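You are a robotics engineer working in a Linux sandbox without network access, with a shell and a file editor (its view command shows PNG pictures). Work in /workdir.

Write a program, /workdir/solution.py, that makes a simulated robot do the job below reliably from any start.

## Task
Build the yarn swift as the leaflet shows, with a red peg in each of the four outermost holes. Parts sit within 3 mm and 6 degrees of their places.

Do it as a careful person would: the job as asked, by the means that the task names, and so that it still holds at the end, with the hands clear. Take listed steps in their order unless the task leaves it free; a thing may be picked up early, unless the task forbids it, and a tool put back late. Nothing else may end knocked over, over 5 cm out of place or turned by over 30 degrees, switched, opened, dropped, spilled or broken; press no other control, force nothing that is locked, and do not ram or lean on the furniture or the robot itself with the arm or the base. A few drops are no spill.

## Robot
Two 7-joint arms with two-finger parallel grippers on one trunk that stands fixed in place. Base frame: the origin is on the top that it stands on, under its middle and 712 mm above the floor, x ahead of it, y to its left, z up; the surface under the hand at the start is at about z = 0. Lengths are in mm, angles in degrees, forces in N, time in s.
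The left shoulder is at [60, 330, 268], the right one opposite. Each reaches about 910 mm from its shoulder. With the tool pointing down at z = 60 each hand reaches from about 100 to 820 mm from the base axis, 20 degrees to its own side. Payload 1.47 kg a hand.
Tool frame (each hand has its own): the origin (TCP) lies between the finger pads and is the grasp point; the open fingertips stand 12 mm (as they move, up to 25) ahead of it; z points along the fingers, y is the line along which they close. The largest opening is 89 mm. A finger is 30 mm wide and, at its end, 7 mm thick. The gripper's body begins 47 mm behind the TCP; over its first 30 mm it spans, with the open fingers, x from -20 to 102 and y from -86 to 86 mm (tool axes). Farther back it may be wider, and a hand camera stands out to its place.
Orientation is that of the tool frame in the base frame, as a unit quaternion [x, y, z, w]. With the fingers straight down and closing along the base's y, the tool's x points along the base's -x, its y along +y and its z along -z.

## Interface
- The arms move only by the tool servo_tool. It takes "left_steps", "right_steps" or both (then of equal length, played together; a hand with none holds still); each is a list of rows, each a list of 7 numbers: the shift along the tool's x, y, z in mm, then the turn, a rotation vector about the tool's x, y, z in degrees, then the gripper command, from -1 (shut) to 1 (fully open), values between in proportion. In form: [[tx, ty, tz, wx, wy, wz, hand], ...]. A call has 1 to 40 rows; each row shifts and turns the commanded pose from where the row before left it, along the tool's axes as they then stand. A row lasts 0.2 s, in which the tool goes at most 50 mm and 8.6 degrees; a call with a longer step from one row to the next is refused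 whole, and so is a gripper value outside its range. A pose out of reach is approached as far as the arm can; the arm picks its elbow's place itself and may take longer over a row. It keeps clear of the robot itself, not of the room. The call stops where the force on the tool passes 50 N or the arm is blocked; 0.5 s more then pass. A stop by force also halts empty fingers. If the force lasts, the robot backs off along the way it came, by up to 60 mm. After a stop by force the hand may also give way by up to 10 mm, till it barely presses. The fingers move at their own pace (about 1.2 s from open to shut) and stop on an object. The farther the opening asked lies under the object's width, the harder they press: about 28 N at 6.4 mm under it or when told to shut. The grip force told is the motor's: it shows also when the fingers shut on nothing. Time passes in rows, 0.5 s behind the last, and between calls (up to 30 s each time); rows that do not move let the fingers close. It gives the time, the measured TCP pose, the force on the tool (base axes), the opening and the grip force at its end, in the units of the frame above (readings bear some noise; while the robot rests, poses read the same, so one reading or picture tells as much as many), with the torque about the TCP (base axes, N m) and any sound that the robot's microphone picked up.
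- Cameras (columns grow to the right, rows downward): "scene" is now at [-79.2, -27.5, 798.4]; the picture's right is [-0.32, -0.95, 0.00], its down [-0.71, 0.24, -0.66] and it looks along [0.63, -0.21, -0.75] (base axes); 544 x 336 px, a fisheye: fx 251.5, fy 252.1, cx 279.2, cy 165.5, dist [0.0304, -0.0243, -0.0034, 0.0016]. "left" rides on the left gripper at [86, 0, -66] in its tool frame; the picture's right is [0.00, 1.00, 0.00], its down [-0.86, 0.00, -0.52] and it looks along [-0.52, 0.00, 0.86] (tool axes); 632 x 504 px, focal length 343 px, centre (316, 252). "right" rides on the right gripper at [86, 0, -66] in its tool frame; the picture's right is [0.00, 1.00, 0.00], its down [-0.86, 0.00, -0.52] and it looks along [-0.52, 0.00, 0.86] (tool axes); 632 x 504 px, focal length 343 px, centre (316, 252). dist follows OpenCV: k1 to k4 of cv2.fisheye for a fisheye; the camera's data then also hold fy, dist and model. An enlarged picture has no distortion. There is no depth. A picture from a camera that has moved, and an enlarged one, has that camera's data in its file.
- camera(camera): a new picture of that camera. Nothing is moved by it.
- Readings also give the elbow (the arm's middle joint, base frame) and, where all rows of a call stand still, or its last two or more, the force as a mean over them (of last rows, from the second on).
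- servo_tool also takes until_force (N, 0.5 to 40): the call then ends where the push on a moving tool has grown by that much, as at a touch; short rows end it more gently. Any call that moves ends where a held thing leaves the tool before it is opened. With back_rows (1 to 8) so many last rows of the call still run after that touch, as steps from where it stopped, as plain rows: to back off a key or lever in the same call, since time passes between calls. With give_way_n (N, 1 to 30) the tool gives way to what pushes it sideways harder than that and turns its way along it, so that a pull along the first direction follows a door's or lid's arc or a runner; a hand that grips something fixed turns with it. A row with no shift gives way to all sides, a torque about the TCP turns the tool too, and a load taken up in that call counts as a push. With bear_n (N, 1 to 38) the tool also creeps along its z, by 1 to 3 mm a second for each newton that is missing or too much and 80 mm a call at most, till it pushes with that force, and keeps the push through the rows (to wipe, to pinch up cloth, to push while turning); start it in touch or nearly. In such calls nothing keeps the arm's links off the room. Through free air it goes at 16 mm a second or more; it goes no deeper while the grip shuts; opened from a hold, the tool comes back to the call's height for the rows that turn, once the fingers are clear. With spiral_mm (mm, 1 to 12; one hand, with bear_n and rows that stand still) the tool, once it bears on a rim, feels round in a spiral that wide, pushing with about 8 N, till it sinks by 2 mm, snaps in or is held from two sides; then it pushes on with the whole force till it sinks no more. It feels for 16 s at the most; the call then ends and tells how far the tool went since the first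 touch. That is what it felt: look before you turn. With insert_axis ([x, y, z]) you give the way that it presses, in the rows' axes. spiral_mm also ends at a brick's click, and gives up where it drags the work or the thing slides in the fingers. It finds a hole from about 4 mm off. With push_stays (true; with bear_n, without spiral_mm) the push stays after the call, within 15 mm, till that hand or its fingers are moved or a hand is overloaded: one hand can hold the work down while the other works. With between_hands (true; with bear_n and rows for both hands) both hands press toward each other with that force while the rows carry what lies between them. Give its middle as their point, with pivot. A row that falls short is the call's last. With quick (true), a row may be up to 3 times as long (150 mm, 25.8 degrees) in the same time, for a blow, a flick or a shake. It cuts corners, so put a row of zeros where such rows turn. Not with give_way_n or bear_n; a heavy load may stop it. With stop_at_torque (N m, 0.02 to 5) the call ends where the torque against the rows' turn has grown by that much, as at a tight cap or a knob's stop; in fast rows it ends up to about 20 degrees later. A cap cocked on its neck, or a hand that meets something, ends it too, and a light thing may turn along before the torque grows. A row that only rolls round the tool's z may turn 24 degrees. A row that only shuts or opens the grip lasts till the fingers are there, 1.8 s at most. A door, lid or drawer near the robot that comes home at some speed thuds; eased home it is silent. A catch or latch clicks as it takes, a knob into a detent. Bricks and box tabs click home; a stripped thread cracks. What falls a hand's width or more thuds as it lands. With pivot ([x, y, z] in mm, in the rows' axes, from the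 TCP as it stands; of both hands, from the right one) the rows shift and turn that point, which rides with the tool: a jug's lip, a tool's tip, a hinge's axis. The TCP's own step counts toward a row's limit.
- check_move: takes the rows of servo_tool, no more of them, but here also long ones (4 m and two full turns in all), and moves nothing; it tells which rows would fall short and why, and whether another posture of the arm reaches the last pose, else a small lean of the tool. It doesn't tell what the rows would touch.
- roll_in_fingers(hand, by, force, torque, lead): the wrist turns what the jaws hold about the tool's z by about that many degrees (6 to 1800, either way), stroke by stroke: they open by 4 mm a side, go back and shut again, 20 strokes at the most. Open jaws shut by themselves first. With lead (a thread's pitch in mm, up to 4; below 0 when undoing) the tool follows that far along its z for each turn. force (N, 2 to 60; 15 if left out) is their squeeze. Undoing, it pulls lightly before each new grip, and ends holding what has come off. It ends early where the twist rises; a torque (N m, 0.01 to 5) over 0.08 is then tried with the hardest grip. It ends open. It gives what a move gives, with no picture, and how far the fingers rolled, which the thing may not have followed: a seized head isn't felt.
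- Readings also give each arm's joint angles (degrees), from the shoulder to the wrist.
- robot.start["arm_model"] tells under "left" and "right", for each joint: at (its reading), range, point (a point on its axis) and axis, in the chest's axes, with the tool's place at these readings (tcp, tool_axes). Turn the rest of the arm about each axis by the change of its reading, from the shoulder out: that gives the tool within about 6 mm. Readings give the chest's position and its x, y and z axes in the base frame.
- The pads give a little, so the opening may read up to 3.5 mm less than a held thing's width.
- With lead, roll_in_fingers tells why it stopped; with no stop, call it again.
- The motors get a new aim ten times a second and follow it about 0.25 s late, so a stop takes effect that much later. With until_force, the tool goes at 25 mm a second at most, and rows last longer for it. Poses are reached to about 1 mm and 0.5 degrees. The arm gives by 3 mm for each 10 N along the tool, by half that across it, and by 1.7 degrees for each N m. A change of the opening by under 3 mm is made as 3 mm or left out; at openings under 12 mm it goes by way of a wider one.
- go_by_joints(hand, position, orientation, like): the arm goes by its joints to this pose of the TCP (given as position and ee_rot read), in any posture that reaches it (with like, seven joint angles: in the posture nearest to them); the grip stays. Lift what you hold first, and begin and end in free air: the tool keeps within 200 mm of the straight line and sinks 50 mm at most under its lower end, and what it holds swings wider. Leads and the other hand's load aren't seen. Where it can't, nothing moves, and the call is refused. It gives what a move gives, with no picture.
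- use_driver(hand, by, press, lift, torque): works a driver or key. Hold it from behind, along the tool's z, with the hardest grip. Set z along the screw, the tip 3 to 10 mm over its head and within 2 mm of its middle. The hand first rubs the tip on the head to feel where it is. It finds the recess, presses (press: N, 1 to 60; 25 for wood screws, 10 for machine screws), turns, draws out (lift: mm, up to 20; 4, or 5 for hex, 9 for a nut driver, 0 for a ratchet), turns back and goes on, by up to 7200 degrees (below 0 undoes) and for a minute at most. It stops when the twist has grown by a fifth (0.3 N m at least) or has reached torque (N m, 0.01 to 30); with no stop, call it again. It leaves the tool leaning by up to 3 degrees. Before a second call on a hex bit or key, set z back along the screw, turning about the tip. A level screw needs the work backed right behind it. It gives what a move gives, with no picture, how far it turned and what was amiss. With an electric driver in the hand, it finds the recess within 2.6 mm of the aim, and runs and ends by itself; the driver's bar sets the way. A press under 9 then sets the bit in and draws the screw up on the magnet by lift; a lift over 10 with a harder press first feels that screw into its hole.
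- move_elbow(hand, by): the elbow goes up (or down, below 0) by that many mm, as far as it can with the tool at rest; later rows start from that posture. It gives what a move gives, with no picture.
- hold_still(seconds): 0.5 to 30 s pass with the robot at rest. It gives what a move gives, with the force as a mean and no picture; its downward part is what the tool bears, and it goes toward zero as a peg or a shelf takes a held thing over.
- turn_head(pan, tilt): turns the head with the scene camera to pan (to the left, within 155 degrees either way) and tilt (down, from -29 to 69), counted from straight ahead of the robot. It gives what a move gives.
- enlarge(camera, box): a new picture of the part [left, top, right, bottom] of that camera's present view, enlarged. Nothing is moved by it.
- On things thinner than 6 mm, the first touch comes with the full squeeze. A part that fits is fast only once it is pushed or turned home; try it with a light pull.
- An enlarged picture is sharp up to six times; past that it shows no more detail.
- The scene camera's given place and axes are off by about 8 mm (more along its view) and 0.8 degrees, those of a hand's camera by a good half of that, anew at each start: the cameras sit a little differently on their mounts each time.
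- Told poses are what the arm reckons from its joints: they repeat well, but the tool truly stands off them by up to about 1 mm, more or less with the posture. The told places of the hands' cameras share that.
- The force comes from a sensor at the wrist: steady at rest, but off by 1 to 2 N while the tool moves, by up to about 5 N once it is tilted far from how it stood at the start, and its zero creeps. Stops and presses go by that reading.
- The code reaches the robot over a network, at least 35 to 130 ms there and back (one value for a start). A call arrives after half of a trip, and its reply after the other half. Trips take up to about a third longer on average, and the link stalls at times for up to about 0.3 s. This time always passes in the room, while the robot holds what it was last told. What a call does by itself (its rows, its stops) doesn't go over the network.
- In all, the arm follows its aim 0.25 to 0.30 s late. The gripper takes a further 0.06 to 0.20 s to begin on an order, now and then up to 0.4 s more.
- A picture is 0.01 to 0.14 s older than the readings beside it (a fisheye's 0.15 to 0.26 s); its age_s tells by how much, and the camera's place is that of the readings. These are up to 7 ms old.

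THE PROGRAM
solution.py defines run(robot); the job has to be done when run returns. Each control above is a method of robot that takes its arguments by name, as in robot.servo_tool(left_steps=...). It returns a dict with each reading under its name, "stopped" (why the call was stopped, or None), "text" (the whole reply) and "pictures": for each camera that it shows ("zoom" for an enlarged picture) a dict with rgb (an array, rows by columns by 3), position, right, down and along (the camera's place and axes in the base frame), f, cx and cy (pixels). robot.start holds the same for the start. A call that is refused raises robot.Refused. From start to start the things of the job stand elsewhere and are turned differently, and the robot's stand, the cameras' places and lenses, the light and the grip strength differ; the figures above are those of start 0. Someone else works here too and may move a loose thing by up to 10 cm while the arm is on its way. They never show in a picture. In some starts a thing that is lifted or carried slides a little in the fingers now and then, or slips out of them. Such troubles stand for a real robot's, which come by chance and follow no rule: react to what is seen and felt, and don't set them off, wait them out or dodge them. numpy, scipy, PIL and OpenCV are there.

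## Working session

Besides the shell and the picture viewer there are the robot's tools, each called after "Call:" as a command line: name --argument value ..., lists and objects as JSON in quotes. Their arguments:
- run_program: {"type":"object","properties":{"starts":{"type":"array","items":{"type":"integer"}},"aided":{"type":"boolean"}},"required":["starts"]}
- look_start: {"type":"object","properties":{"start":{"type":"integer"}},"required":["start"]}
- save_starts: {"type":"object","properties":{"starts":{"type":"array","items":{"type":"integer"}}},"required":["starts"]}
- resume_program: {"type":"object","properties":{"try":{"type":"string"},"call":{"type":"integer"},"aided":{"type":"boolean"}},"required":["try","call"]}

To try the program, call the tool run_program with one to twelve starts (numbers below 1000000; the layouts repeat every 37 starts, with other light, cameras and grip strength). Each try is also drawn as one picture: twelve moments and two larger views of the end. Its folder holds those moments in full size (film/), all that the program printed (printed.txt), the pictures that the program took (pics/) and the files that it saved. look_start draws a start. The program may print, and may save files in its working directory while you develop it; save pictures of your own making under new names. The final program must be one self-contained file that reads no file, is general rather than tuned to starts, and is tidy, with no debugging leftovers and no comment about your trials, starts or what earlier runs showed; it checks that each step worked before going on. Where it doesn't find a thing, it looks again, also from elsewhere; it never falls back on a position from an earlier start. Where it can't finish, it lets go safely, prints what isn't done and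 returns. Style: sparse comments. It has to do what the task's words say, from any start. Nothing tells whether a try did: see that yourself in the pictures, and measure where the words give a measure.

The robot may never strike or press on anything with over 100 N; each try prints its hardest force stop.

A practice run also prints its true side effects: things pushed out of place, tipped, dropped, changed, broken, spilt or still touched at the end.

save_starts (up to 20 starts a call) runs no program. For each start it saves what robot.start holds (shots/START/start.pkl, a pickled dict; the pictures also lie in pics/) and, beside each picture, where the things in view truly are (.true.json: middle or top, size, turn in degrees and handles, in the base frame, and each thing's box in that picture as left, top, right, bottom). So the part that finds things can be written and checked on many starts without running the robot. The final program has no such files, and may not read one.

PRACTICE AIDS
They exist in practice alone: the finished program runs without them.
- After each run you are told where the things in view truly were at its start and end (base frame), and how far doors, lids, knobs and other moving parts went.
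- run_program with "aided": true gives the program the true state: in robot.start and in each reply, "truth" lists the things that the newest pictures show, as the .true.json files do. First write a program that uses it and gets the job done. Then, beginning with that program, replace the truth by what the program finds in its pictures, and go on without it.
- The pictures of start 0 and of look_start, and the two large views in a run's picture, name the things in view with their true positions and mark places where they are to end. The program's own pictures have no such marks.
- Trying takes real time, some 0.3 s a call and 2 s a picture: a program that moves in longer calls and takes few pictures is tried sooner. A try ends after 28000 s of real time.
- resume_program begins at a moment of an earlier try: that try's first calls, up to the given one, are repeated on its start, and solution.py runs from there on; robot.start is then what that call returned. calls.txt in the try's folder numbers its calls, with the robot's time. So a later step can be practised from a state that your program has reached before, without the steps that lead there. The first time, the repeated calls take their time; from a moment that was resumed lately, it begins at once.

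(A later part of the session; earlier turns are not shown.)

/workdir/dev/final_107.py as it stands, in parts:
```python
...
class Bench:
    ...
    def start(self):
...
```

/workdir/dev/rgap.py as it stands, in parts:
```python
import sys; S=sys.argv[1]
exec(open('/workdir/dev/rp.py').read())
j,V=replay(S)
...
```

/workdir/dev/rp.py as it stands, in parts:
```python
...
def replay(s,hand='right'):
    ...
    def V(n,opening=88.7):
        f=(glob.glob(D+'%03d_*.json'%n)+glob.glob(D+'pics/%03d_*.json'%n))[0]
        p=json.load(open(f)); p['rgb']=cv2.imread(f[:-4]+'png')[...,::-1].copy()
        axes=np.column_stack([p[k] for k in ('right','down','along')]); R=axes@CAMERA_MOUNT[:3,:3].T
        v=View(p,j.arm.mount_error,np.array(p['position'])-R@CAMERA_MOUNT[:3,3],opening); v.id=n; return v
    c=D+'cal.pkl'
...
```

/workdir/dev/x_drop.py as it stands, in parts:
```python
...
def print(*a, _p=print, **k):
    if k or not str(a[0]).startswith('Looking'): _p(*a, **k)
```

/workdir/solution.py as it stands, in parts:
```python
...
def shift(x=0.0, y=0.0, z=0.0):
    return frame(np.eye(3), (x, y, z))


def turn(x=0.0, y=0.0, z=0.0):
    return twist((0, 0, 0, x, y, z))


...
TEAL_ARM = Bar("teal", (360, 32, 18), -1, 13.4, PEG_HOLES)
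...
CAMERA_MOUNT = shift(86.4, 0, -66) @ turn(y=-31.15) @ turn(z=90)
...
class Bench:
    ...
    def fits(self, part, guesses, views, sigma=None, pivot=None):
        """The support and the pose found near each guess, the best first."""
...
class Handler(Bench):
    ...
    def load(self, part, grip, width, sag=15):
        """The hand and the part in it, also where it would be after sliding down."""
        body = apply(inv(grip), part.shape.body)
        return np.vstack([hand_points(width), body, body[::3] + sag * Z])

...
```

```bash
cd /workdir; sed -n 272,322p solution.py; sed -n 654,710p solution.py; sed -n 1027,1072p solution.py; sed -n 1726,1772p solution.py; sed -n 1874,1984p solution.py
```

```text
PEG_HOLES, PEG_SHOULDER = (105, 135, 165), -31
ARM_HEIGHT = 43  # over the middle of the feet
LAP_PLAY = 1.4  # how far one arm turns before it takes the other along
BOTTOM_FOOT = Bar("brown", (220, 40, 24), 1, 13.3)
CROSS_FOOT = Bar("brown", (220, 40, 24), -1, 13.3)
PLAIN_ARM = Bar("beech", (360, 32, 18), 1, 13.4, PEG_HOLES)
TEAL_ARM = Bar("teal", (360, 32, 18), -1, 13.4, PEG_HOLES)
COLLAR = Turned("cream", [(19, -11), (20, -10), (20, 10), (19, 11)],
                [post(0, 0, 20, (-11, 11))], bore=13)
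SPINDLE = Turned("steel", [(4.1, -44), (6, -41.5), (6, 39), (3.8, 44)], [post(0, 0, 6, (-44, 44))])
PEG = Turned("red", [(3.5, -46), (4.95, -43.5), (4.95, -31), (10, -31), (10, -26.5), (7.5, -17),
                     (7.5, 26), (11, 34.5), (10.7, 41), (4.2, 46)],
             [post(0, 0, 5, (-46, -31)), post(0, 0, 10, (-31, -22)), post(0, 0, 7.5, (-22, 30)),
              post(0, 0, 11, (30, 46))])
PINS = (SPINDLE, PEG)
THREADED = (COLLAR, PLAIN_ARM, TEAL_ARM)  # these go over the spindle

MAT_TOP = 6.0
MAT_EDGE = Lines(rectangle(0, 0, 140, 380, MAT_TOP, 6))
MAT_GRID = Lines([((x + d, y, MAT_TOP), X, Z, Z) for x in range(-120, 120, 20)
                  for y in range(-360, 361, 20) for d in (7, 13)] +
                 [((x, y + d, MAT_TOP), Y, Z, Z) for x in range(-120, 121, 20)
                  for y in range(-360, 360, 20) for d in (7, 13)], bright=True)
WALL_THINGS = 270  # how far beyond the middle of the board they begin
JIG = shift(20, 0, 18) @ turn(z=90)
SPINDLE_STAND = shift(-10, 300, 50)
PEG_STANDS = [shift(x, y, 53) for y in (-230, -315) for x in (-10, 80)]


# ---------------------------------------------------------------- measuring in pictures

RANDOM = np.random.default_rng(0)
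CAMERA_MOUNT = shift(86.4, 0, -66) @ turn(y=-31.15) @ turn(z=90)


def finger_reach(opening):
    """How far the fingertips stand ahead of the TCP."""
    return np.sqrt(55.0 ** 2 - (opening / 2 - 9) ** 2) - 30


def finger_solids(opening):
    tip, y = finger_reach(opening), opening / 2
    solids = []
    for s in (-1, 1):
        solids += [box((-15, 15), (s * y, s * (y + 6.5)), (tip - 42, tip)),
                   box((-9, 9), (s * (y + 5), s * (y + 14)), (tip - 40, tip - 7)),
                   box((-14, 14), (s * (y + 1), s * (y + 19)), (-47, tip - 37))]
    return solids


class Trouble(Exception):
    """A step went wrong in a way that another attempt may mend."""


HAND_BODY = [box((-22, 38), (-52, 52), (-75, -47)), box((-32, 32), (-52, 52), (-110, -80)),
             box((-59, -32), (-18, 18), (-126, -84)), box((69, 103), (-15, 15), (-84, -48)),
             box((45, 75), (-7, 7), (-120, -84)),
             post(0, 0, 52, (-220, -120)), post(0, 0, 70, (-330, -230))]
BODY_POINTS = np.vstack([surface(s, s.half[0] / 2 if s.is_round else 13) for s in HAND_BODY])


@cache
def hand_points(opening):
    tip, y = finger_reach(opening), opening / 2
    links = [(x, s * (y + 17 + 31 * t), tip - 38 - 30 * t)
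             for x in (-9, 9) for s in (-1, 1) for t in np.linspace(0, 1, 5)]
    return np.vstack([BODY_POINTS, links] + [surface(s, 10) for s in finger_solids(opening)])


def hand_solids(pose, opening):
    links = box((-9, 9), (-opening / 2 - 48, opening / 2 + 48), (-47, -25))
    return [solid.moved(pose) for solid in HAND_BODY + finger_solids(opening) + [links]]


def tool_pose(point, yaw, pitch=0.0):
    """Fingers down with the camera toward yaw; a positive pitch lowers the camera."""
    return shift(*point) @ turn(z=yaw) @ turn(x=180) @ turn(y=-pitch)


def lifted(pose, height):
    return shift(z=height) @ pose


def column(pose, height):
    return [lifted(pose, z) for z in np.linspace(0, height, int(abs(height) / 15) + 2)]


def backed(pick, distance):
    """The tool drawn back from a grip, as straight up as the open fingers allow."""
    closing = pick[:3, 1]
    return shift(*unit(UP - closing * closing[2]) * distance) @ pick


def is_clear(poses, points, solids, margin):
    """Whether the points keep their margin (one, or one for each pose) from the solids."""
    if len(poses) * len(points) > 5000 and not is_clear(poses, points[::11], solids, margin):
        return False
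    cloud = apply(np.array(poses), points)
    margin = np.broadcast_to(margin, len(poses))[:, None]
    low, high = cloud.min(1) - margin, cloud.max(1) + margin
    for solid in solids:
        centre, extent = solid.pose[:3, 3], np.abs(solid.pose[:3, :3]) @ solid.half
        near = ((low < centre + extent) & (high > centre - extent)).all(1)
        if near.any() and (solid.distance(cloud[near]) < margin[near]).any():
            return False
    return True

    def furnish(self):
        """The things that stay put: table and mat, stands, leaflet, walls, the robot itself."""
        def on_board(solids):
            return [solid.moved(self.board) for solid in solids]

        self.ground = [box((-1500, 1500), (-1500, 1500), (-200, 0))]
        self.ground += on_board([box((-140, 140), (-380, 380), (-100, MAT_TOP))])
        self.stands = [Seat(PEG, None, self.board @ at, 15) for at in PEG_STANDS]
        self.stands.append(Seat(SPINDLE, None, self.board @ SPINDLE_STAND, 22))
        self.blocks = on_board(
            [Solid(shift(*stand[:2, 3], 14), (12, 12, 8)) for stand in PEG_STANDS] +
            [Solid(shift(*SPINDLE_STAND[:2, 3], 17), (13, 13, 11))] +
            [box((-6, 46), (s * 98, s * 117), (6, 16)) for s in (-1, 1)])
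        leaflet = [box((0, 40), (-213, 213), (-20, 40)), box((-4, 12), (-213, 213), (60, 304))]
        self.fixtures = on_board([solid.moved(shift(149) @ turn(y=28)) for solid in leaflet])
        self.leaflet_edge = self.fixtures[0]
        self.fixtures += [post(-15, 0, 50, (0, 90)), post(-25, 0, 50, (90, 800))]
        self.keep_out = on_board([box((WALL_THINGS + 35, 600), (-600, 600), (190, 900)),
                                  box((WALL_THINGS, 600), (600, 1500), (170, 900)),
                                  box((WALL_THINGS, 600), (-1500, -600), (170, 900)),
                                  box((395, 600), (-1500, 1500), (0, 900)),
                                  box((240, 600), (-212, 212), (0, 170)),
                                  box((270, 600), (-212, 212), (170, 270)),
                                  box((-600, 600), (890, 1200), (0, 900))])
        self.keep_out.append(post(-10, 0, 61, (0, 95)))
        for x, y, _ in (self.arm.base, self.idle.base):
            self.fixtures += [post(x, y, 63, (0, 12)), post(x, y, 47, (0, 330)),
                              box((x - 150, x), (y - 35, y + 35), (0, 80))]
            self.keep_out += [post(x, y, 69, (0, 330)),
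                              box((x - 150, x + 80), (y - 35, y + 35), (34, 90))]
        if self.idle.pose[2, 3] < 400:
            self.keep_out.append(box((-300, 105), (-90, 90), (-500, 15)).moved(self.idle.pose))

    def things(self, *but):
        return self.blocks + [s for part in self.parts if part not in but for s in part.solids]

    def hiding(self, *but):
        return self.things(*but) + self.fixtures + self.helping

    def obstacles(self, *but):
        return self.things(*but) + self.fixtures + self.keep_out

    def from_wall(self, pose, points):
        """Level steps from a pose until the points are no longer under what hangs on the wall."""
        overhang = apply(inv(self.board) @ pose, points)[:, 0].max() - WALL_THINGS
        return [shift(-x) @ pose for x in np.arange(20, overhang + 40, 20) if overhang > 0]
    def release(self):
        part, self.held = self.held, None
        self.arm.set_fingers(self.arm.opening + 12)
        self.arm.move([lifted(self.arm.pose, 60)], stride=15)
        return part

    def insert(self, seat):
        """Puts the part that hovers over its seat into it, and sees that it stays there."""
        part, arm = self.held, self.arm
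        for attempt in range(3):
            self.align(seat)
            above = lifted(arm.pose, 5)
            if self.lower(seat, attempt):
                break
            arm.move([above], stride=2)
        else:
            raise Trouble(f"the {part.name} doesn't go in")
        if seat.base and part.shape is COLLAR:
            self.turn_collar()
        if seat.base and part.shape in THREADED:
            self.straighten(seat)
        self.release()
        view = arm.look()
        views = [view, arm.zoom(view, part.centre, 60)]
        if seat.base:
            self.measure_swift(seat.base, views)
        if not self.locate(part, [seat.pose], views):
            part.pose = None
            raise Trouble(f"the {part.name} isn't where it was put")
        if seat.base and part.shape in (COLLAR, PLAIN_ARM):
            self.track(self.spindle, views)

    def fetch(self, part, plan):
        self.take(part, plan)
        if not self.carry(plan.seat):
            raise Trouble(f"there is no way for the {part.name}")

    def transfer(self, part, seats):
        """Moves a part into one of the seats; tells whether there was a way to try."""
        plan = self.plan(part, seats)
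        if plan:
            self.fetch(part, plan)
            self.insert(plan.seat)
            self.arm.raise_elbow()
        return plan is not None

    def drags(self, part):
    def free_stands(self, part):
        return [stand for stand in self.stands if stand.shape is part.shape
                and not any(stand.is_near(other) for other in self.parts if other is not self.held)]

    def free_spots(self, part):
        """Seats where a part can lie out of the way with the same side up, the best first."""
        shape, up = part.shape, part.pose[2, :3]
        if shape in PINS and is_upright(part.pose):
            return self.free_stands(part)
        if shape.is_round:
            rest = turn(y=0 if is_upright(part.pose) else 90)
        else:
            rest = turn(x=90 * round(heading(up[::-1]) / 90))
        body = apply(rest, shape.body)
        places = np.array([shift(x, y) @ turn(z=yaw) for x in range(-110, 111, 22)
                           for y in range(-520, 521, 26) for yaw in range(0, 360, 30)])
        points = apply(places, body[::len(body) // 50 | 1])
        over_mat = (np.abs(points[..., :2]) < (150, 390)).all(-1).mean(1)
        places[:, 2, 3] = MAT_TOP * (over_mat > 0) - body[:, 2].min()
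        poses = self.board @ places @ rest
        points = apply(poses, shape.body[::len(body) // 50 | 1])
        taken = self.obstacles(part) + [self.room_for(seat) for seat in self.stack]
        room = np.min([solid.distance(points).min(1) for solid in taken], 0)
        reach = norm(poses[:, :3, 3] - self.arm.base)
        scores = (np.minimum(room, 70 if shape.is_round else 45)
                  - norm(poses[:, :3, 3] - part.centre) / 25
                  - np.maximum(0, np.maximum(240 - reach, reach - 600)) / 2)
        scores[(room < 10) | (over_mat > 0) & (over_mat < 0.8)] = -np.inf
        spots = []
        while len(spots) < 16 and np.isfinite(scores.max()):
            best = scores.argmax()
            spots.append(Seat(shape, None, poses[best]))
            scores[norm(points - points[best]).max(1) < 50] = -np.inf
        return spots

    def set_aside(self, part):
        return self.transfer(part, self.free_spots(part))

    def clear_round(self, solids, margin, but):
        """Sets aside a loose part that lies within the margin of the solids, if there is one."""
        return any(self.set_aside(other) for other in self.loose_parts()
                   if other is not but and other.pose is not None
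                   and not self.is_mounted(other)
                   and not is_clear([other.pose], other.shape.body, solids, margin))

    def uncover(self, part):
        """Takes off the pegs and the arms to get at a part that was seen under them before."""
        def is_under(pose):
            room = [self.room_for(seat) for seat in self.stack[3:]]
            return pose[2, 3] < 48 and not is_clear([pose], part.shape.body, room, 90)

        bars = self.built_parts()[4:6]
        seen = any(shape is part.shape and is_under(pose) for shape, pose in self.false_finds)
        if not (bars and seen and self.undoings < 2 and (part.pose is None or is_under(part.pose))):
            return False
        print(f"Taking the arms off again to get at a {part.name}")
        self.undoings += 1
        self.setbacks, self.false_finds = 0, []
        if all(map(self.set_aside, sum(sorted(map(self.pegs_in, bars), key=len), []))):
            while bars and self.set_aside(bars.pop()):
                self.take_stock(self.survey())
                if part.pose is not None and (self.set_aside(part) or self.drag(part)):
                    break
        return True

    def hunt(self, part):
        """Looks for a part from other sides, and beyond the ends of the board."""
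        for x, spin, span in ((115, None, 600), (-10, 75, 450), (-10, -75, 450), (115, None, 250)):
            self.take_stock(self.survey(x, spin, span))
            if part.pose is not None:
                return True
        self.hunted_in_vain.append(part)
        return False

    def fill(self, seats):
        """Does one thing toward filling one of the seats; tells whether there was any to do."""
        def urgency(part):
            if part.pose is None:
                return 4 if part in self.hunted_in_vain else -1
            return (2 * (not any(seat.is_near(part) for seat in seats))
                    + any(stand.is_near(part) for stand in self.stands))

        self.ease_shoulder()
        wanted = [part for part in self.loose_parts() if part.shape is seats[0].shape]
        for part in sorted(wanted, key=urgency):
            if part.pose is None:
                is_first_hunt = part not in self.hunted_in_vain
                return self.hunt(part) or self.uncover(part) or is_first_hunt
            room = [self.room_for(seats[0])]
            if (self.clear_round(room, 4, part)
                    or self.transfer(part, seats)
                    or self.turn_over(part) and (self.transfer(part, seats) or self.set_aside(part))
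                    or self.clear_round(part.solids, 40, part)
                    or self.clear_round(room, 30, part)
                    or self.set_aside(part)
                    or self.drag(part)
                    or self.uncover(part)):
                return True
            if not self.doubt(part.shape, part.pose):
                self.forget(part)
                return True
        return False

    def set_down(self):
        """Puts the held part back in a stand or on a free spot."""
        self.close_look(None, apply(self.arm.pose, self.in_hand[:3, 3]))
        part, grip = self.held, inv(self.in_hand)
        for _, seat in sorted(self.puts(grip, self.free_spots(part)), key=lambda put: put[0])[:60]:
            if self.has_room(part, seat, grip, self.width) and self.carry(seat):
                return self.insert(seat)
```

```bash
cd /workdir; cat > /tmp/c220.py <<'E'
exec(open('/workdir/dev/rp.py').read())
j,V=replay('107_220')
import json
for n in (194,197,202,159,162,167,207):
    p=json.load(open('/workdir/keep/107_220/pics/%03d_right.json'%n))
    axes=np.column_stack([p[k] for k in ('right','down','along')]); R=axes@CAMERA_MOUNT[:3,:3].T
    tcp=np.array(p['position'])-R@CAMERA_MOUNT[:3,3]
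    print(n,tcp.round(1),R[:,2].round(3),R[:,1].round(3))
teal=[p for p in j.parts if p.shape is TEAL_ARM][0]
for vs in ((194,195),(194,195,197,198)):
    best=None
    for x in (145,150,155):
      for yaw in (86,90,94):
        g=shift(x,-570,15)@turn(z=yaw)
        r=j.fits(teal,[g,g@turn(x=180)],[V(n,62) for n in vs],(5,20,2,2,2,3))[0]
        if best is None or r[0]>best[0]: best=r
    print(vs,round(best[0],2),best[1][:3,3].round(1),best[1][:3,:3].round(3).T)
E
python /tmp/c220.py; sed -n 1405,1434p solution.py; grep -n "^FINGER_ROOM" solution.py; sed -n 816,825p solution.py
```

```text
194 [ 151.2 -607.8  112.8] [ 0.  0. -1.] [-1.   -0.07 -0.  ]
197 [ 151.9 -608.    72.9] [ 0.01 -0.01 -1.  ] [-1.   -0.07 -0.01]
202 [ 150.8 -607.7   62.8] [ 0. -0. -1.] [-1.   -0.07 -0.  ]
159 [175.1 -55.1 113.2] [-0.   -0.01 -1.  ] [ 0.98 -0.21  0.  ]
162 [177.2 -54.8  72.8] [-0.  0. -1.] [ 0.98 -0.22 -0.  ]
167 [176.8 -54.8  62.5] [-0.   -0.01 -1.  ] [ 0.98 -0.22  0.  ]
207 [ 311.2 -320.   142.3] [-0.04 -0.03 -1.  ] [ 0.7  -0.71 -0.  ]
(194, 195) 1.0 [ 148.6 -568.5   14.9] [[-0.08  1.   -0.  ]
 [-1.   -0.08 -0.01]
 [-0.01  0.    1.  ]]
(194, 195, 197, 198) 1.0 [ 148.7 -568.5   14.9] [[-0.08  1.   -0.  ]
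 [-1.   -0.08 -0.02]
 [-0.02  0.    1.  ]]
                        yield cost, seat.turned(symmetry)

    def has_room(self, part, seat, grip, width, margin=5.0):
        way, hand = column(seat.pose @ grip, seat.depth + HOVER), hand_points(width + 7 + margin)
        return (is_clear(way, hand, self.things(part) + self.ground + seat.beside, 0.5)
                and is_clear(way, hand, self.fixtures + self.keep_out, margin))

    def way_out(self, part, pick, width):
        """Shifts that free a part: upward, and aside first if anything is over it."""
        body, load = part.shape.body, self.load(part, inv(part.pose) @ pick, width, 0)
        things, fixed = self.things(part), self.fixtures + self.keep_out
        rise = 25 + next((z for z in range(5, 120, 5)
                          if is_clear([lifted(part.pose, z)], body, things + self.ground, 2)), 5)
        if self.is_mounted(part):
            out = shift(*part.pose[:3, 2] * part.pose[2, 2] * 15)
            return [out, lifted(out, rise - 15)]
        up = column(lifted(pick, 10), 150)
        if is_clear(up, load, fixed, 5) and is_clear(up, load, things, -1.5):
            return [shift(z=rise)]
        for margin, distance, slope, spare, direction in itertools.product(
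                (1, -2), (15, 30, 60, 100, 150), (0, 0.6), (3, 0), range(0, 360, 30)):
            aside = apply(turn(z=direction), (1, 0, slope)) * distance
            slide = [shift(*aside * t + 4 * UP) @ pick for t in np.linspace(0.3, 1, 6)]
            if (is_clear(slide, load, things + fixed, margin + spare)
                    and is_clear(column(lifted(slide[-1], 10), 150), load, things + fixed, 5)
                    and np.isfinite(self.arm.strain(slide[-1]))):
                return [shift(z=4), shift(*aside + 4 * UP), shift(*aside + rise * UP)]
        return None

    def jitter(self):
1305:FINGER_ROOM = ((24, 8), (12, 6), (12, 3), (7, 1.5), (4, 1))  # spare opening, margin; best first
    def set_fingers(self, opening):
        self.grip_command = float(np.clip(opening / 44.5 - 1, -1, 1))
        if self.play([self.row(np.zeros(6))]):
            self.play([self.row(np.zeros(6))])

    def shut(self, width):
        self.set_fingers(0)
        if not width - 5 < self.opening < width + 5:
            raise Trouble("the fingers didn't shut on what they were to take")
```

```bash
cd /workdir
cat > solution.py <<'E'
import numpy as np
def show(tag, r):
    t = r.get("truth") or []
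    s = "; ".join(f"{x.get('name')} {x.get('middle') or x.get('top')} {x.get('turn')}" for x in t if any(k in str(x.get('name')) for k in ("teal", "foot", "board", "mat")))
    print(tag, r.get("right_position"), r.get("right_contact_force"), r.get("right_opening"), r.get("stopped"), s)
def run(robot):
    show("start", robot.start)
    print(str(robot.start.get("truth"))[:600])
    show("cam", robot.camera(camera="scene"))
    for w in (50, 44, 38, 33, 0):
        g = w / 44.5 - 1
        r = robot.servo_tool(right_steps=[[0, 0, 0, 0, 0, 0, g]])
        show(f"w{w}", r)
        robot.camera(camera="right")
        show("cam", robot.camera(camera="scene"))
    for k in range(3):
        r = robot.servo_tool(right_steps=[[0, 0, -10, 0, 0, 0, -1]])
        show(f"up{k}", r)
        robot.camera(camera="right")
        show("cam", robot.camera(camera="scene"))
E
```

```text
(no output)
```

Call:
resume_program --try "107_start220" --call 174 --aided true

```text
start 220: the program ran to its end; ended at 236 s after 25 calls; force stops 0; side effects: swift arm top is still touched; picture: runs/108_start220/film.png
truly, at the start (base frame, mm): swift cross foot middle [334.0, -32.0, 18.0], turned -95.0 degrees; swift collar middle [370.0, -286.0, 17.0], turned -57.0 degrees; plain swift arm middle [169.0, -94.0, 15.0], turned -102.0 degrees; teal swift arm middle [149.0, -569.0, 15.0], turned -86.0 degrees; swift peg middle [255.0, -580.0, 53.0], turned -90.0 degrees; swift peg middle [255.0, -665.0, 53.0], turned -90.0 degrees; swift peg middle [345.0, -580.0, 53.0], turned -90.0 degrees; swift peg middle [345.0, -665.0, 53.0], turned -90.0 degrees; felt pen middle [612.0, -124.0, 298.0], turned 56.0 degrees; jute pouch middle [635.0, -93.0, 310.0], turned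 -90.0 degrees; felt pen middle [629.0, -113.0, 295.0], turned -165.0 degrees; sealed crayon case middle [625.0, 137.0, 422.0], turned -90.0 degrees; twine roll middle [624.0, -333.0, 246.0], turned -90.0 degrees; twine roll middle [624.0, -333.0, 322.0], turned -90.0 degrees; yarn swift leaflet middle [510.0, -350.0, 133.0], turned -90.0 degrees; twine roll middle [624.0, -397.0, 246.0], turned -90.0 degrees
truly, at the end (base frame, mm): swift cross foot middle [285.0, -350.0, 18.0], turned 180.0 degrees; swift collar middle [284.0, -350.0, 41.0], turned -44.0 degrees; plain swift arm middle [285.0, -350.0, 61.0], turned 135.0 degrees; teal swift arm middle [148.0, -570.0, 46.0], turned -86.0 degrees; swift peg middle [255.0, -580.0, 53.0], turned -90.0 degrees; swift peg middle [255.0, -665.0, 53.0], turned -90.0 degrees; swift peg middle [345.0, -580.0, 53.0], turned -90.0 degrees; swift peg middle [345.0, -665.0, 53.0], turned -90.0 degrees; paper towel roll middle [590.0, 433.0, 302.0], turned 90.0 degrees; swift project board middle [265.0, -350.0, 14.0], turned -90.0 degrees; swift bottom foot middle [285.0, -350.0, 18.0], turned -90.0 degrees; sealed crayon case middle [625.0, 137.0, 422.0], turned -90.0 degrees; left socket flap middle [578.0, 400.0, 4.0], turned to -0.0 degrees (shut 0.0, open 95.0); yarn swift leaflet middle [510.0, -350.0, 133.0], turned -90.0 degrees
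truly, parts that move: left socket flap turns from 0 (shut) to 95 (open) degrees: -0 at the start, -0 to -0 on the way, -0 at the end
m None None; swift project board None None; swift bottom foot None None
w50 [151.2, -607.7, 33.3] [-0.3, 0.0, 0.0] 50.4 None swift cross foot None None; teal swift arm None None; swift project board None None; swift bottom foot None None
cam None None None None swift cross foot None None; teal swift arm None None; swift project board None None; swift bottom foot None None
w44 [151.2, -607.7, 33.2] [-0.4, 0.0, 0.0] 44.5 None swift cross foot None None; teal swift arm None None; swift project board None None; swift bottom foot None None
cam None None None None swift cross foot None None; teal swift arm None None; swift project board None None; swift bottom foot None None
w38 [151.1, -607.7, 33.2] [-0.2, 0.0, -0.1] 38.4 None swift cross foot None None; teal swift arm None None; swift project board None None; swift bottom foot None None
cam None None None None swift cross foot None None; teal swift arm None None; swift project board None None; swift bottom foot None None
w33 [151.1, -607.7, 33.1] [-0.3, 0.0, 0.0] 33.3 None swift cross foot None None; teal swift arm None None; swift project board None None; swift bottom foot None None
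cam None None None None swift cross foot None None; teal swift arm None None; swift project board None None; swift bottom foot None None
w0 [151.1, -607.8, 33.2] [-0.1, -0.6, 1.2] 32.0 None swift cross foot None None; teal swift arm None None; swift project board None None; swift bottom foot None None
cam None None None None swift cross foot None None; teal swift arm None None; swift project board None None; swift bottom foot None None
up0 [151.4, -608.3, 43.9] [0.1, -0.6, -0.9] 32.0 None swift cross foot None None; teal swift arm None None; swift project board None None; swift bottom foot None None
cam None None None None swift cross foot None None; teal swift arm None None; swift project board None None; swift bottom foot None None
up1 [151.0, -607.6, 53.3] [-0.5, 0.2, -1.5] 32.0 None swift cross foot None None; teal swift arm None None; swift project board None None; swift bottom foot None None
cam None None None None swift cross foot None None; teal swift arm None None; swift project board None None; swift bottom foot None None
up2 [151.3, -608.3, 63.6] [-0.4, 0.1, -1.4] 32.0 None swift cross foot None None; teal swift arm None None; swift project board None None; swift bottom foot None None
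cam None None None None swift cross foot None None; teal swift arm None None; swift project board None None; swift bottom foot None None
```

```bash
cd /workdir; head -c 900 runs/108_start220/printed.txt; echo; cat > solution.py <<'E'
def show(tag, r):
    t = [x for x in r.get("truth") or [] if any(k in str(x.get("name")) for k in ("teal", "board"))]
    print(tag, r.get("right_position"), r.get("right_contact_force"), r.get("right_opening"), r.get("stopped"), r.get("heard"), [[v for k, v in x.items() if "middle" in k or "turn" in k] for x in t])
def run(robot):
    show("cam", robot.camera(camera="scene"))
    show("shut", robot.servo_tool(right_steps=[[0, 0, 0, 0, 0, 0, -1]]))
    show("cam", robot.camera(camera="scene"))
    show("lift", robot.servo_tool(right_steps=[[0, 0, -10, 0, 0, 0, -1]] * 3))
    show("cam", robot.camera(camera="scene"))
E
```

```text
start [151.2, -607.8, 33.4] [-0.3, 0.0, 0.0] 56.3 None swift cross foot None None; teal swift arm None None; swift project board None None; swift bottom foot None None
[{'name': 'swift cross foot', 'centre': [285.0, -350.0, 18.0], 'size': [220.0, 40.0, 24.0], 'yaw': 180.0, 'tilt': 0, 'foot_top_z': [6.0, 30.0]}, {'name': 'swift collar', 'centre': [284.0, -350.0, 41.0], 'size': [40.0, 40.0, 22.0], 'yaw': -44.0, 'tilt': 0, 'foot_top_z': [30.0, 52.0]}, {'name': 'plain swift arm', 'centre': [285.0, -350.0, 61.0], 'size': [360.0, 32.0, 18.0], 'yaw': 135.0, 'tilt': 0, 'foot_top_z': [52.0, 70.0]}, {'name': 'teal swift arm', 'centre': [149.0, -569.0, 15.0], 'size': [360.0, 32.0, 18.0], 'yaw': -86.0, 'tilt': 0, 'foot_top_z': [6.0, 24.0]}, {'name': 'swift peg', 'centre
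cam None None None None swift cross foot None None; teal swift arm None None; swift project board None None; swift bottom foot None
```

Call:
resume_program --try "107_start220" --call 174 --aided true

```text
start 220: the program ran to its end; ended at 231 s after 5 calls; force stops 0; side effects: swift arm top is still touched; picture: runs/109_start220/film.png
truly, at the start (base frame, mm): swift cross foot middle [334.0, -32.0, 18.0], turned -95.0 degrees; swift collar middle [370.0, -286.0, 17.0], turned -57.0 degrees; plain swift arm middle [169.0, -94.0, 15.0], turned -102.0 degrees; teal swift arm middle [149.0, -569.0, 15.0], turned -86.0 degrees; swift peg middle [255.0, -580.0, 53.0], turned -90.0 degrees; swift peg middle [255.0, -665.0, 53.0], turned -90.0 degrees; swift peg middle [345.0, -580.0, 53.0], turned -90.0 degrees; swift peg middle [345.0, -665.0, 53.0], turned -90.0 degrees; felt pen middle [612.0, -124.0, 298.0], turned 56.0 degrees; jute pouch middle [635.0, -93.0, 310.0], turned -90.0 degrees; felt pen middle [629.0, -113.0, 295.0], turned -165.0 degrees; sealed crayon case middle [625.0, 137.0, 422.0], turned -90.0 degrees; twine roll middle [624.0, -333.0, 246.0], turned -90.0 degrees; twine roll middle [624.0, -333.0, 322.0], turned -90.0 degrees; yarn swift leaflet middle [510.0, -350.0, 133.0], turned -90.0 degrees; twine roll middle [624.0, -397.0, 246.0], turned -90.0 degrees
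truly, at the end (base frame, mm): swift cross foot middle [294.0, -349.0, 18.0], turned -179.0 degrees; plain swift arm middle [296.0, -348.0, 61.0], turned 136.0 degrees; teal swift arm middle [148.0, -570.0, 57.0], turned -86.0 degrees; swift peg middle [268.0, -579.0, 53.0], turned -91.0 degrees; swift peg middle [357.0, -577.0, 53.0], turned -90.0 degrees; swift peg middle [359.0, -662.0, 53.0], turned -88.0 degrees; paper towel roll middle [590.0, 433.0, 302.0], turned 90.0 degrees; swift project board middle [273.0, -349.0, 14.0], turned -89.0 degrees; swift bottom foot middle [293.0, -349.0, 18.0], turned -89.0 degrees; sealed crayon case middle [625.0, 137.0, 422.0], turned -90.0 degrees; left socket flap middle [578.0, 400.0, 4.0], turned to -0.0 degrees (shut 0.0, open 95.0); yarn swift leaflet middle [513.0, -348.0, 133.0], turned -89.0 degrees
truly, parts that move: left socket flap turns from 0 (shut) to 95 (open) degrees: -0 at the start, -0 to -0 on the way, -0 at the end
cam None None None None None [[], []]
shut [151.0, -607.5, 32.8] [-0.3, 0.2, -0.3] 31.7 None None [[], []]
cam None None None None None [[], []]
lift [151.1, -607.3, 63.7] [-0.5, 0.1, -1.4] 31.7 None None [[], []]
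cam None None None None None [[], []]
```

```bash
cd /workdir; cat > solution.py <<'E'
def show(tag, r):
    t = [x for x in r.get("truth") or [] if any(k in str(x.get("name")) for k in ("teal", "board"))]
    print(tag, r.get("right_position"), r.get("right_contact_force"), r.get("right_opening"), r.get("stopped"), [(x["centre"], x["yaw"]) for x in t])
def run(robot):
    robot.camera(camera="scene")
    g = 56 / 44.5 - 1
    robot.servo_tool(right_steps=[[0, 0, -8, 0, 0, 0, g]])
    for step in (2, 2, 1, 1, 1, 1, 1):
        show("down", robot.servo_tool(right_steps=[[0, 0, step, 0, 0, 0, g]]))
        r = robot.servo_tool(right_steps=[[0, 0, 0, 0, 0, 0, -1]])
        show("shut", r)
        robot.servo_tool(right_steps=[[0, 0, 0, 0, 0, 0, g]])
        if any("board" in x["name"] and x["centre"][0] > 267 for x in r.get("truth") or []):
            break
E
```

```text
(no output)
```

Call:
resume_program --try "107_start220" --call 174 --aided true

```text
start 220: the program ran to its end; ended at 254 s after 23 calls; force stops 0; side effects: none; picture: runs/110_start220/film.png
truly, at the start (base frame, mm): swift cross foot middle [334.0, -32.0, 18.0], turned -95.0 degrees; swift collar middle [370.0, -286.0, 17.0], turned -57.0 degrees; plain swift arm middle [169.0, -94.0, 15.0], turned -102.0 degrees; teal swift arm middle [149.0, -569.0, 15.0], turned -86.0 degrees; swift peg middle [255.0, -580.0, 53.0], turned -90.0 degrees; swift peg middle [255.0, -665.0, 53.0], turned -90.0 degrees; swift peg middle [345.0, -580.0, 53.0], turned -90.0 degrees; swift peg middle [345.0, -665.0, 53.0], turned -90.0 degrees; felt pen middle [612.0, -124.0, 298.0], turned 56.0 degrees; jute pouch middle [635.0, -93.0, 310.0], turned -90.0 degrees; felt pen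 middle [629.0, -113.0, 295.0], turned -165.0 degrees; sealed crayon case middle [625.0, 137.0, 422.0], turned -90.0 degrees; twine roll middle [624.0, -333.0, 246.0], turned -90.0 degrees; twine roll middle [624.0, -333.0, 322.0], turned -90.0 degrees; yarn swift leaflet middle [510.0, -350.0, 133.0], turned -90.0 degrees; twine roll middle [624.0, -397.0, 246.0], turned -90.0 degrees
truly, at the end (base frame, mm): swift cross foot middle [285.0, -350.0, 18.0], turned 180.0 degrees; plain swift arm middle [285.0, -350.0, 61.0], turned 135.0 degrees; teal swift arm middle [148.0, -569.0, 15.0], turned -86.0 degrees; swift peg middle [256.0, -580.0, 53.0], turned -90.0 degrees; swift peg middle [346.0, -580.0, 53.0], turned -90.0 degrees; swift peg middle [346.0, -665.0, 53.0], turned -90.0 degrees; paper towel roll middle [590.0, 433.0, 302.0], turned 90.0 degrees; swift project board middle [265.0, -350.0, 14.0], turned -90.0 degrees; swift bottom foot middle [286.0, -350.0, 18.0], turned -90.0 degrees; sealed crayon case middle [625.0, 137.0, 422.0], turned -90.0 degrees; left socket flap middle [578.0, 400.0, 4.0], turned to -0.0 degrees (shut 0.0, open 95.0); yarn swift leaflet middle [510.0, -350.0, 133.0], turned -90.0 degrees
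truly, parts that move: left socket flap turns from 0 (shut) to 95 (open) degrees: -0 at the start, -0 to -0 on the way, -0 at the end
down [151.3, -608.0, 39.2] [-0.2, 0.1, -0.3] 56.3 None [([149.0, -569.0, 15.0], -86.0), ([265.0, -350.0, 14.0], -90.0)]
shut [151.0, -607.7, 39.0] [-0.2, 0.1, -0.2] 32.0 None [([148.0, -569.0, 15.0], -86.0), ([265.0, -350.0, 14.0], -90.0)]
down [151.1, -607.7, 37.5] [-0.2, 0.0, -0.1] 56.3 None [([149.0, -569.0, 15.0], -86.0), ([265.0, -350.0, 14.0], -90.0)]
shut [151.1, -607.9, 37.5] [-0.1, -0.5, -0.1] 32.0 None [([149.0, -569.0, 15.0], -86.0), ([265.0, -350.0, 14.0], -90.0)]
down [151.2, -607.9, 36.5] [-0.4, 0.2, 0.0] 56.3 None [([149.0, -569.0, 15.0], -86.0), ([265.0, -350.0, 14.0], -90.0)]
shut [151.2, -608.0, 36.5] [0.0, -0.2, 0.7] 32.0 None [([148.0, -569.0, 15.0], -86.0), ([265.0, -350.0, 14.0], -90.0)]
down [151.2, -607.8, 35.3] [-0.2, -0.2, 0.0] 56.3 None [([149.0, -569.0, 15.0], -86.0), ([265.0, -350.0, 14.0], -90.0)]
shut [151.2, -607.8, 35.3] [-0.6, 0.0, 0.0] 32.0 None [([149.0, -569.0, 15.0], -86.0), ([265.0, -350.0, 14.0], -90.0)]
down [151.1, -607.7, 34.2] [-0.6, 0.1, -0.2] 56.3 None [([149.0, -569.0, 15.0], -86.0), ([265.0, -350.0, 14.0], -90.0)]
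shut [151.1, -607.7, 34.2] [-1.0, 0.5, 0.8] 32.0 None [([149.0, -569.0, 15.0], -86.0), ([265.0, -350.0, 14.0], -90.0)]
down [151.3, -607.7, 33.0] [-0.5, 0.2, -0.1] 56.3 None [([149.0, -569.0, 15.0], -86.0), ([265.0, -350.0, 14.0], -90.0)]
shut [151.0, -607.4, 33.1] [-0.5, 0.4, -0.4] 32.0 None [([148.0, -569.0, 15.0], -86.0), ([265.0, -350.0, 14.0], -90.0)]
down [150.8, -607.4, 32.0] [-0.4, 0.0, 0.0] 56.3 None [([148.0, -569.0, 15.0], -86.0), ([265.0, -350.0, 14.0], -90.0)]
shut [150.9, -607.6, 32.5] [-0.4, 0.0, -0.2] 32.0 None [([148.0, -569.0, 15.0], -86.0), ([265.0, -350.0, 14.0], -90.0)]
```

```bash
cd /workdir; cat > solution.py <<'E'
def show(tag, r):
    t = [x for x in r.get("truth") or [] if any(k in str(x.get("name")) for k in ("teal", "board"))]
    print(tag, r.get("right_position"), r.get("right_contact_force"), r.get("right_torque"), r.get("right_opening"), r.get("stopped"), [(x["centre"], x["yaw"], x["tilt"]) for x in t])
def run(robot):
    show("cam", robot.camera(camera="scene"))
    show("shut", robot.servo_tool(right_steps=[[0, 0, 0, 0, 0, 0, -1]]))
    show("cam", robot.camera(camera="scene"))
    show("lift", robot.servo_tool(right_steps=[[0, 0, -10, 0, 0, 0, -1]] * 3))
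    show("cam", robot.camera(camera="scene"))
    show("cam", robot.camera(camera="right"))
E
```

```text
(no output)
```

Call:
resume_program --try "107_start220" --call 174 --aided true

```text
start 220: the program ran to its end; ended at 231 s after 6 calls; force stops 0; side effects: swift arm top is still touched; picture: runs/111_start220/film.png
truly, at the start (base frame, mm): swift cross foot middle [334.0, -32.0, 18.0], turned -95.0 degrees; swift collar middle [370.0, -286.0, 17.0], turned -57.0 degrees; plain swift arm middle [169.0, -94.0, 15.0], turned -102.0 degrees; teal swift arm middle [149.0, -569.0, 15.0], turned -86.0 degrees; swift peg middle [255.0, -580.0, 53.0], turned -90.0 degrees; swift peg middle [255.0, -665.0, 53.0], turned -90.0 degrees; swift peg middle [345.0, -580.0, 53.0], turned -90.0 degrees; swift peg middle [345.0, -665.0, 53.0], turned -90.0 degrees; felt pen middle [612.0, -124.0, 298.0], turned 56.0 degrees; jute pouch middle [635.0, -93.0, 310.0], turned -90.0 degrees; felt pen middle [629.0, -113.0, 295.0], turned -165.0 degrees; sealed crayon case middle [625.0, 137.0, 422.0], turned -90.0 degrees; twine roll middle [624.0, -333.0, 246.0], turned -90.0 degrees; twine roll middle [624.0, -333.0, 322.0], turned -90.0 degrees; yarn swift leaflet middle [510.0, -350.0, 133.0], turned -90.0 degrees; twine roll middle [624.0, -397.0, 246.0], turned -90.0 degrees
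truly, at the end (base frame, mm): swift cross foot middle [294.0, -349.0, 18.0], turned -179.0 degrees; plain swift arm middle [296.0, -348.0, 61.0], turned 136.0 degrees; teal swift arm middle [149.0, -570.0, 57.0], turned -86.0 degrees; swift peg middle [268.0, -579.0, 53.0], turned -91.0 degrees; swift peg middle [357.0, -577.0, 53.0], turned -90.0 degrees; swift peg middle [359.0, -662.0, 53.0], turned -88.0 degrees; paper towel roll middle [590.0, 433.0, 302.0], turned 90.0 degrees; swift project board middle [273.0, -349.0, 14.0], turned -89.0 degrees; swift bottom foot middle [293.0, -349.0, 18.0], turned -89.0 degrees; sealed crayon case middle [625.0, 137.0, 422.0], turned -90.0 degrees; left socket flap middle [578.0, 400.0, 4.0], turned to -0.0 degrees (shut 0.0, open 95.0); yarn swift leaflet middle [513.0, -348.0, 133.0], turned -89.0 degrees
truly, parts that move: left socket flap turns from 0 (shut) to 95 (open) degrees: -0 at the start, -0 to -0 on the way, -0 at the end
cam None None None None None [([149.0, -569.0, 15.0], -86.0, 0), ([265.0, -350.0, 14.0], -90.0, 0)]
shut [151.0, -607.5, 32.8] [-0.3, 0.3, -0.2] [-0.08, -0.04, -0.02] 31.7 None [([148.0, -570.0, 26.0], -86.0, 4), ([273.0, -349.0, 14.0], -89.0, 0)]
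cam None None None None None [([148.0, -570.0, 26.0], -86.0, 3), ([273.0, -349.0, 14.0], -89.0, 0)]
lift [151.3, -607.3, 64.1] [-0.6, 0.0, -1.3] [-0.04, -0.1, -0.01] 31.7 None [([148.0, -570.0, 57.0], -86.0, 4), ([273.0, -349.0, 14.0], -89.0, 0)]
cam None None None None None [([149.0, -570.0, 57.0], -86.0, 4), ([273.0, -349.0, 14.0], -89.0, 0)]
cam None None None None None [([149.0, -570.0, 57.0], -86.0, 4), ([273.0, -349.0, 14.0], -89.0, 0)]
```

```bash
cd /workdir; cp dev/final_107.py solution.py
sed -n 1074,1115p solution.py; sed -n 1388,1405p solution.py; sed -n 1,60p dev/common.py; sed -n 1290,1304p solution.py; sed -n 1867,1873p solution.py
```

```text
    def routes(self, start, end, points, solids, floor=0.0):
        """Ways up, round the arm's base and down again, the lowest first."""
        way_out, way_in = ([pose] + self.from_wall(pose, points) for pose in (start, end))
        if not all(is_clear([pose], points, solids, 2) for pose in way_out[1:] + way_in[1:]):
            return
        start, end = way_out.pop(), way_in[-1]
        lowest = max(start[2, 3], floor)
        rooms = [solid.distance(apply(start, points)).min() for solid in solids]
        untouched = [solid for solid, room in zip(solids, rooms) if room > 0]
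        solids = [solid.grown(min(0, room - 3)) if solid in self.keep_out else solid
                  for solid, room in zip(solids, rooms)]
        for margin, rise in itertools.product((15, 7), (0, 20, 45, 75, 110, 160, 220)):
            a = lifted(start, lowest + rise - start[2, 3])
            b = lifted(end, max(0, lowest + rise - end[2, 3]))
            if not (is_clear(column(start, a[2, 3] - start[2, 3]), points, untouched, 0.0)
                    and is_clear(column(end, b[2, 3] - end[2, 3]), points, solids, 1.0)):
                continue
            for lag, bulge in itertools.product((0, 35, -35), (0, 40, -40, 90, -90, -170)):
                sweep = self.arm.sweep(a, b, bulge, lag)
                steps = np.arange(len(sweep))
                margins = np.minimum(margin, 2 + 5 * np.minimum(steps, steps[::-1]))
                if is_clear(sweep, points, solids + self.ground, margins) and (
                        bulge == lag == 0 or np.isfinite(max(map(self.arm.strain, sweep[1:-1])))):
                    yield way_out[1:] + [start] * bool(way_out) + sweep[::2] + way_in[::-1]

    def free_routes(self, end, opening):
        start = self.arm.pose
        floor = 200 if norm(start[:2, 3] - end[:2, 3]) > 60 else 0
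        return self.routes(start, end, hand_points(opening), self.obstacles() + self.helping, floor)

    def travel(self, routes, onward, stride):
        """Takes the first route that the arm can follow and go on from; tells if there is one."""
        for path in itertools.islice(routes, 8):
            if self.arm.can_follow(path, onward):
                self.arm.move(path, stride)
                return True
        return False

    def go(self, end):
        return (np.isfinite(self.arm.strain(end))
                and self.travel(self.free_routes(end, self.arm.opening), [], 45))

class Handler(Bench):
    """Takes parts and puts them into seats."""

    def load(self, part, grip, width, sag=15):
        """The hand and the part in it, also where it would be after sliding down."""
        body = apply(inv(grip), part.shape.body)
        return np.vstack([hand_points(width), body, body[::3] + sag * Z])

    def puts(self, grip, seats):
        """For a grip: cost and seat of each way round in which the part can be put down."""
        for rank, seat in enumerate(seats):
            pose = seat.pose
            for symmetry in alike(seat.shape):
                put = pose @ symmetry @ grip
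                if angle(put[:3, 2], -UP) < 33 and abs(put[2, 1]) < 0.15:
                    cost = rank / 2 + self.arm.strain(put) + 20 * abs(put[2, 1])
                    if np.isfinite(cost):
                        yield cost, seat.turned(symmetry)
import glob,pickle,sys,time,os
src=''.join(open(f).read() for f in sorted(glob.glob('/workdir/src/[a-y]_*.py')))
open('/tmp/all.py','w').write(src)
exec(compile(src,'/tmp/all.py','exec'))
def note(*a): print(*a)
np.set_printoptions(precision=2,suppress=True,linewidth=170)
def overlay(view,items,scale=2,crop=None):
    im=cv2.resize(view.rgb,None,fx=scale,fy=scale,interpolation=cv2.INTER_CUBIC)
    for it in items:
        shape,pose=it[:2]; others=it[2] if len(it)>2 else ()
        _,px,_,_=view.outline(shape,pose,others)
        for u in px:
            cv2.circle(im,tuple(int(round(v*16)) for v in ((u+.5)*scale-.5)),14,(255,0,255),-1,cv2.LINE_AA,4)
    if crop is not None: im=im[int(crop[1]*scale):int(crop[3]*scale),int(crop[0]*scale):int(crop[2]*scale)]
    return im
def save(ims,name='/workdir/pics/a.png',cols=2):
    h=max(i.shape[0] for i in ims);w=max(i.shape[1] for i in ims)
    M=np.zeros((h*((len(ims)+cols-1)//cols),w*cols,3),'u1')
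    for k,i in enumerate(ims): M[k//cols*h:k//cols*h+i.shape[0],k%cols*w:k%cols*w+i.shape[1]]=i
    cv2.imwrite(name,M[...,::-1])
SHAPES={'cross foot':CROSS_FOOT,'collar':COLLAR,'plain arm':PLAIN_ARM,'teal arm':TEAL_ARM,'peg':PEG,'spindle':SPINDLE,'bottom foot':BOTTOM_FOOT}
def moved(a, b): return np.r_[b[:3, 3] - a[:3, 3], untwist(b @ inv(a))[3:]]
def truth(*a): return ''
def load(run):
    f=open(glob.glob(f'/workdir/runs/{run}/views.pkl')[0],'rb'); R=[]
    try:
        while 1: R.append(pickle.load(f))
    except EOFError: pass
    return R
def mkview(r,mount=None):
    v=View(dict(r['pic'],rgb=cv2.imdecode(r['png'],1)),r['mount'] if mount is None else mount,r['tool'][:3,3],r['opening']); v.id=r['id']; return v
class FakeRobot:
    start=pickle.load(open('/workdir/shots/1/start.pkl','rb'))
    class Refused(Exception): pass
    def check_move(s,**k): return dict(text='every row is in reach')
def mkjob(r):
    rob=FakeRobot(); j=Job(rob); rd=dict(r['readings']); j.arm=Arm(rob,r['arm'],rd); j.idle=Arm(rob,'left' if r['arm']=='right' else 'right',rd)
    j.arm.mount_error[:]=r['mount']; j.board=r['board']; j.tint=r['tint']; j.furnish()
    if hasattr(j,'list_parts'): j.list_parts()
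    else: j.parts=[Part(n,SHAPES[n]) for n,_ in r['parts']]
    for p,(n,P) in zip(j.parts,r['parts']): p.pose=P
    if r['held'] is not None: j.held=j.parts[r['held']]; j.in_hand=r['in_hand']
    return j
import collections
def why(j,f):
    """run f and tally which solid blocked which caller"""
    global is_clear
    old=is_clear; C=collections.Counter(); od=Solid.distance; last=[0]
    def dist(s,p): last[0]=s; return od(s,p)
    def spy(*a):
        ok=old(*a)
        if not ok:
            fr=sys._getframe(1); s=last[0]
            C[(fr.f_code.co_name,fr.f_lineno,str(s.pose[:3,3].round()),str(s.half.round()))]+=1
        return ok
    is_clear=spy; Solid.distance=dist; t=time.time(); r=f(); is_clear=old; Solid.distance=od
    for k,n in C.most_common(int(os.environ.get("N",6))): print('   ',n,*k)
    print('    %.1fs'%(time.time()-t),flush=True); return r
    def take_stock(self, views):
        """Measures all parts anew. Those in the jig and the hub may be hidden, but can't leave."""
        self.follow_board(views)
        captive = self.parts[:min(self.steps_done() + 1, 4)]
        lost = [part for part in self.parts if not self.track(part, views) and part not in captive]
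        for part in lost:
            part.pose = None
        for part in lost:
            self.find(part, views)


# ---------------------------------------------------------------- handling

HOVER = 30
RESTING = 1.3  # a gap under a peg's shoulder that can't be told from none
    def room_for(self, seat):
        """The space that has to be free for a seat; for a bar, down to the mat."""
        pose = seat.pose if seat.base is self.foot or self.steps_done() > 3 else (
            self.stack[3].pose @ seat.offset)
        l, w, h = seat.shape.half
        return box((-l, l), (-w, w), (-h + 8 if seat.shape.is_round else -60, 100)).moved(pose)
```

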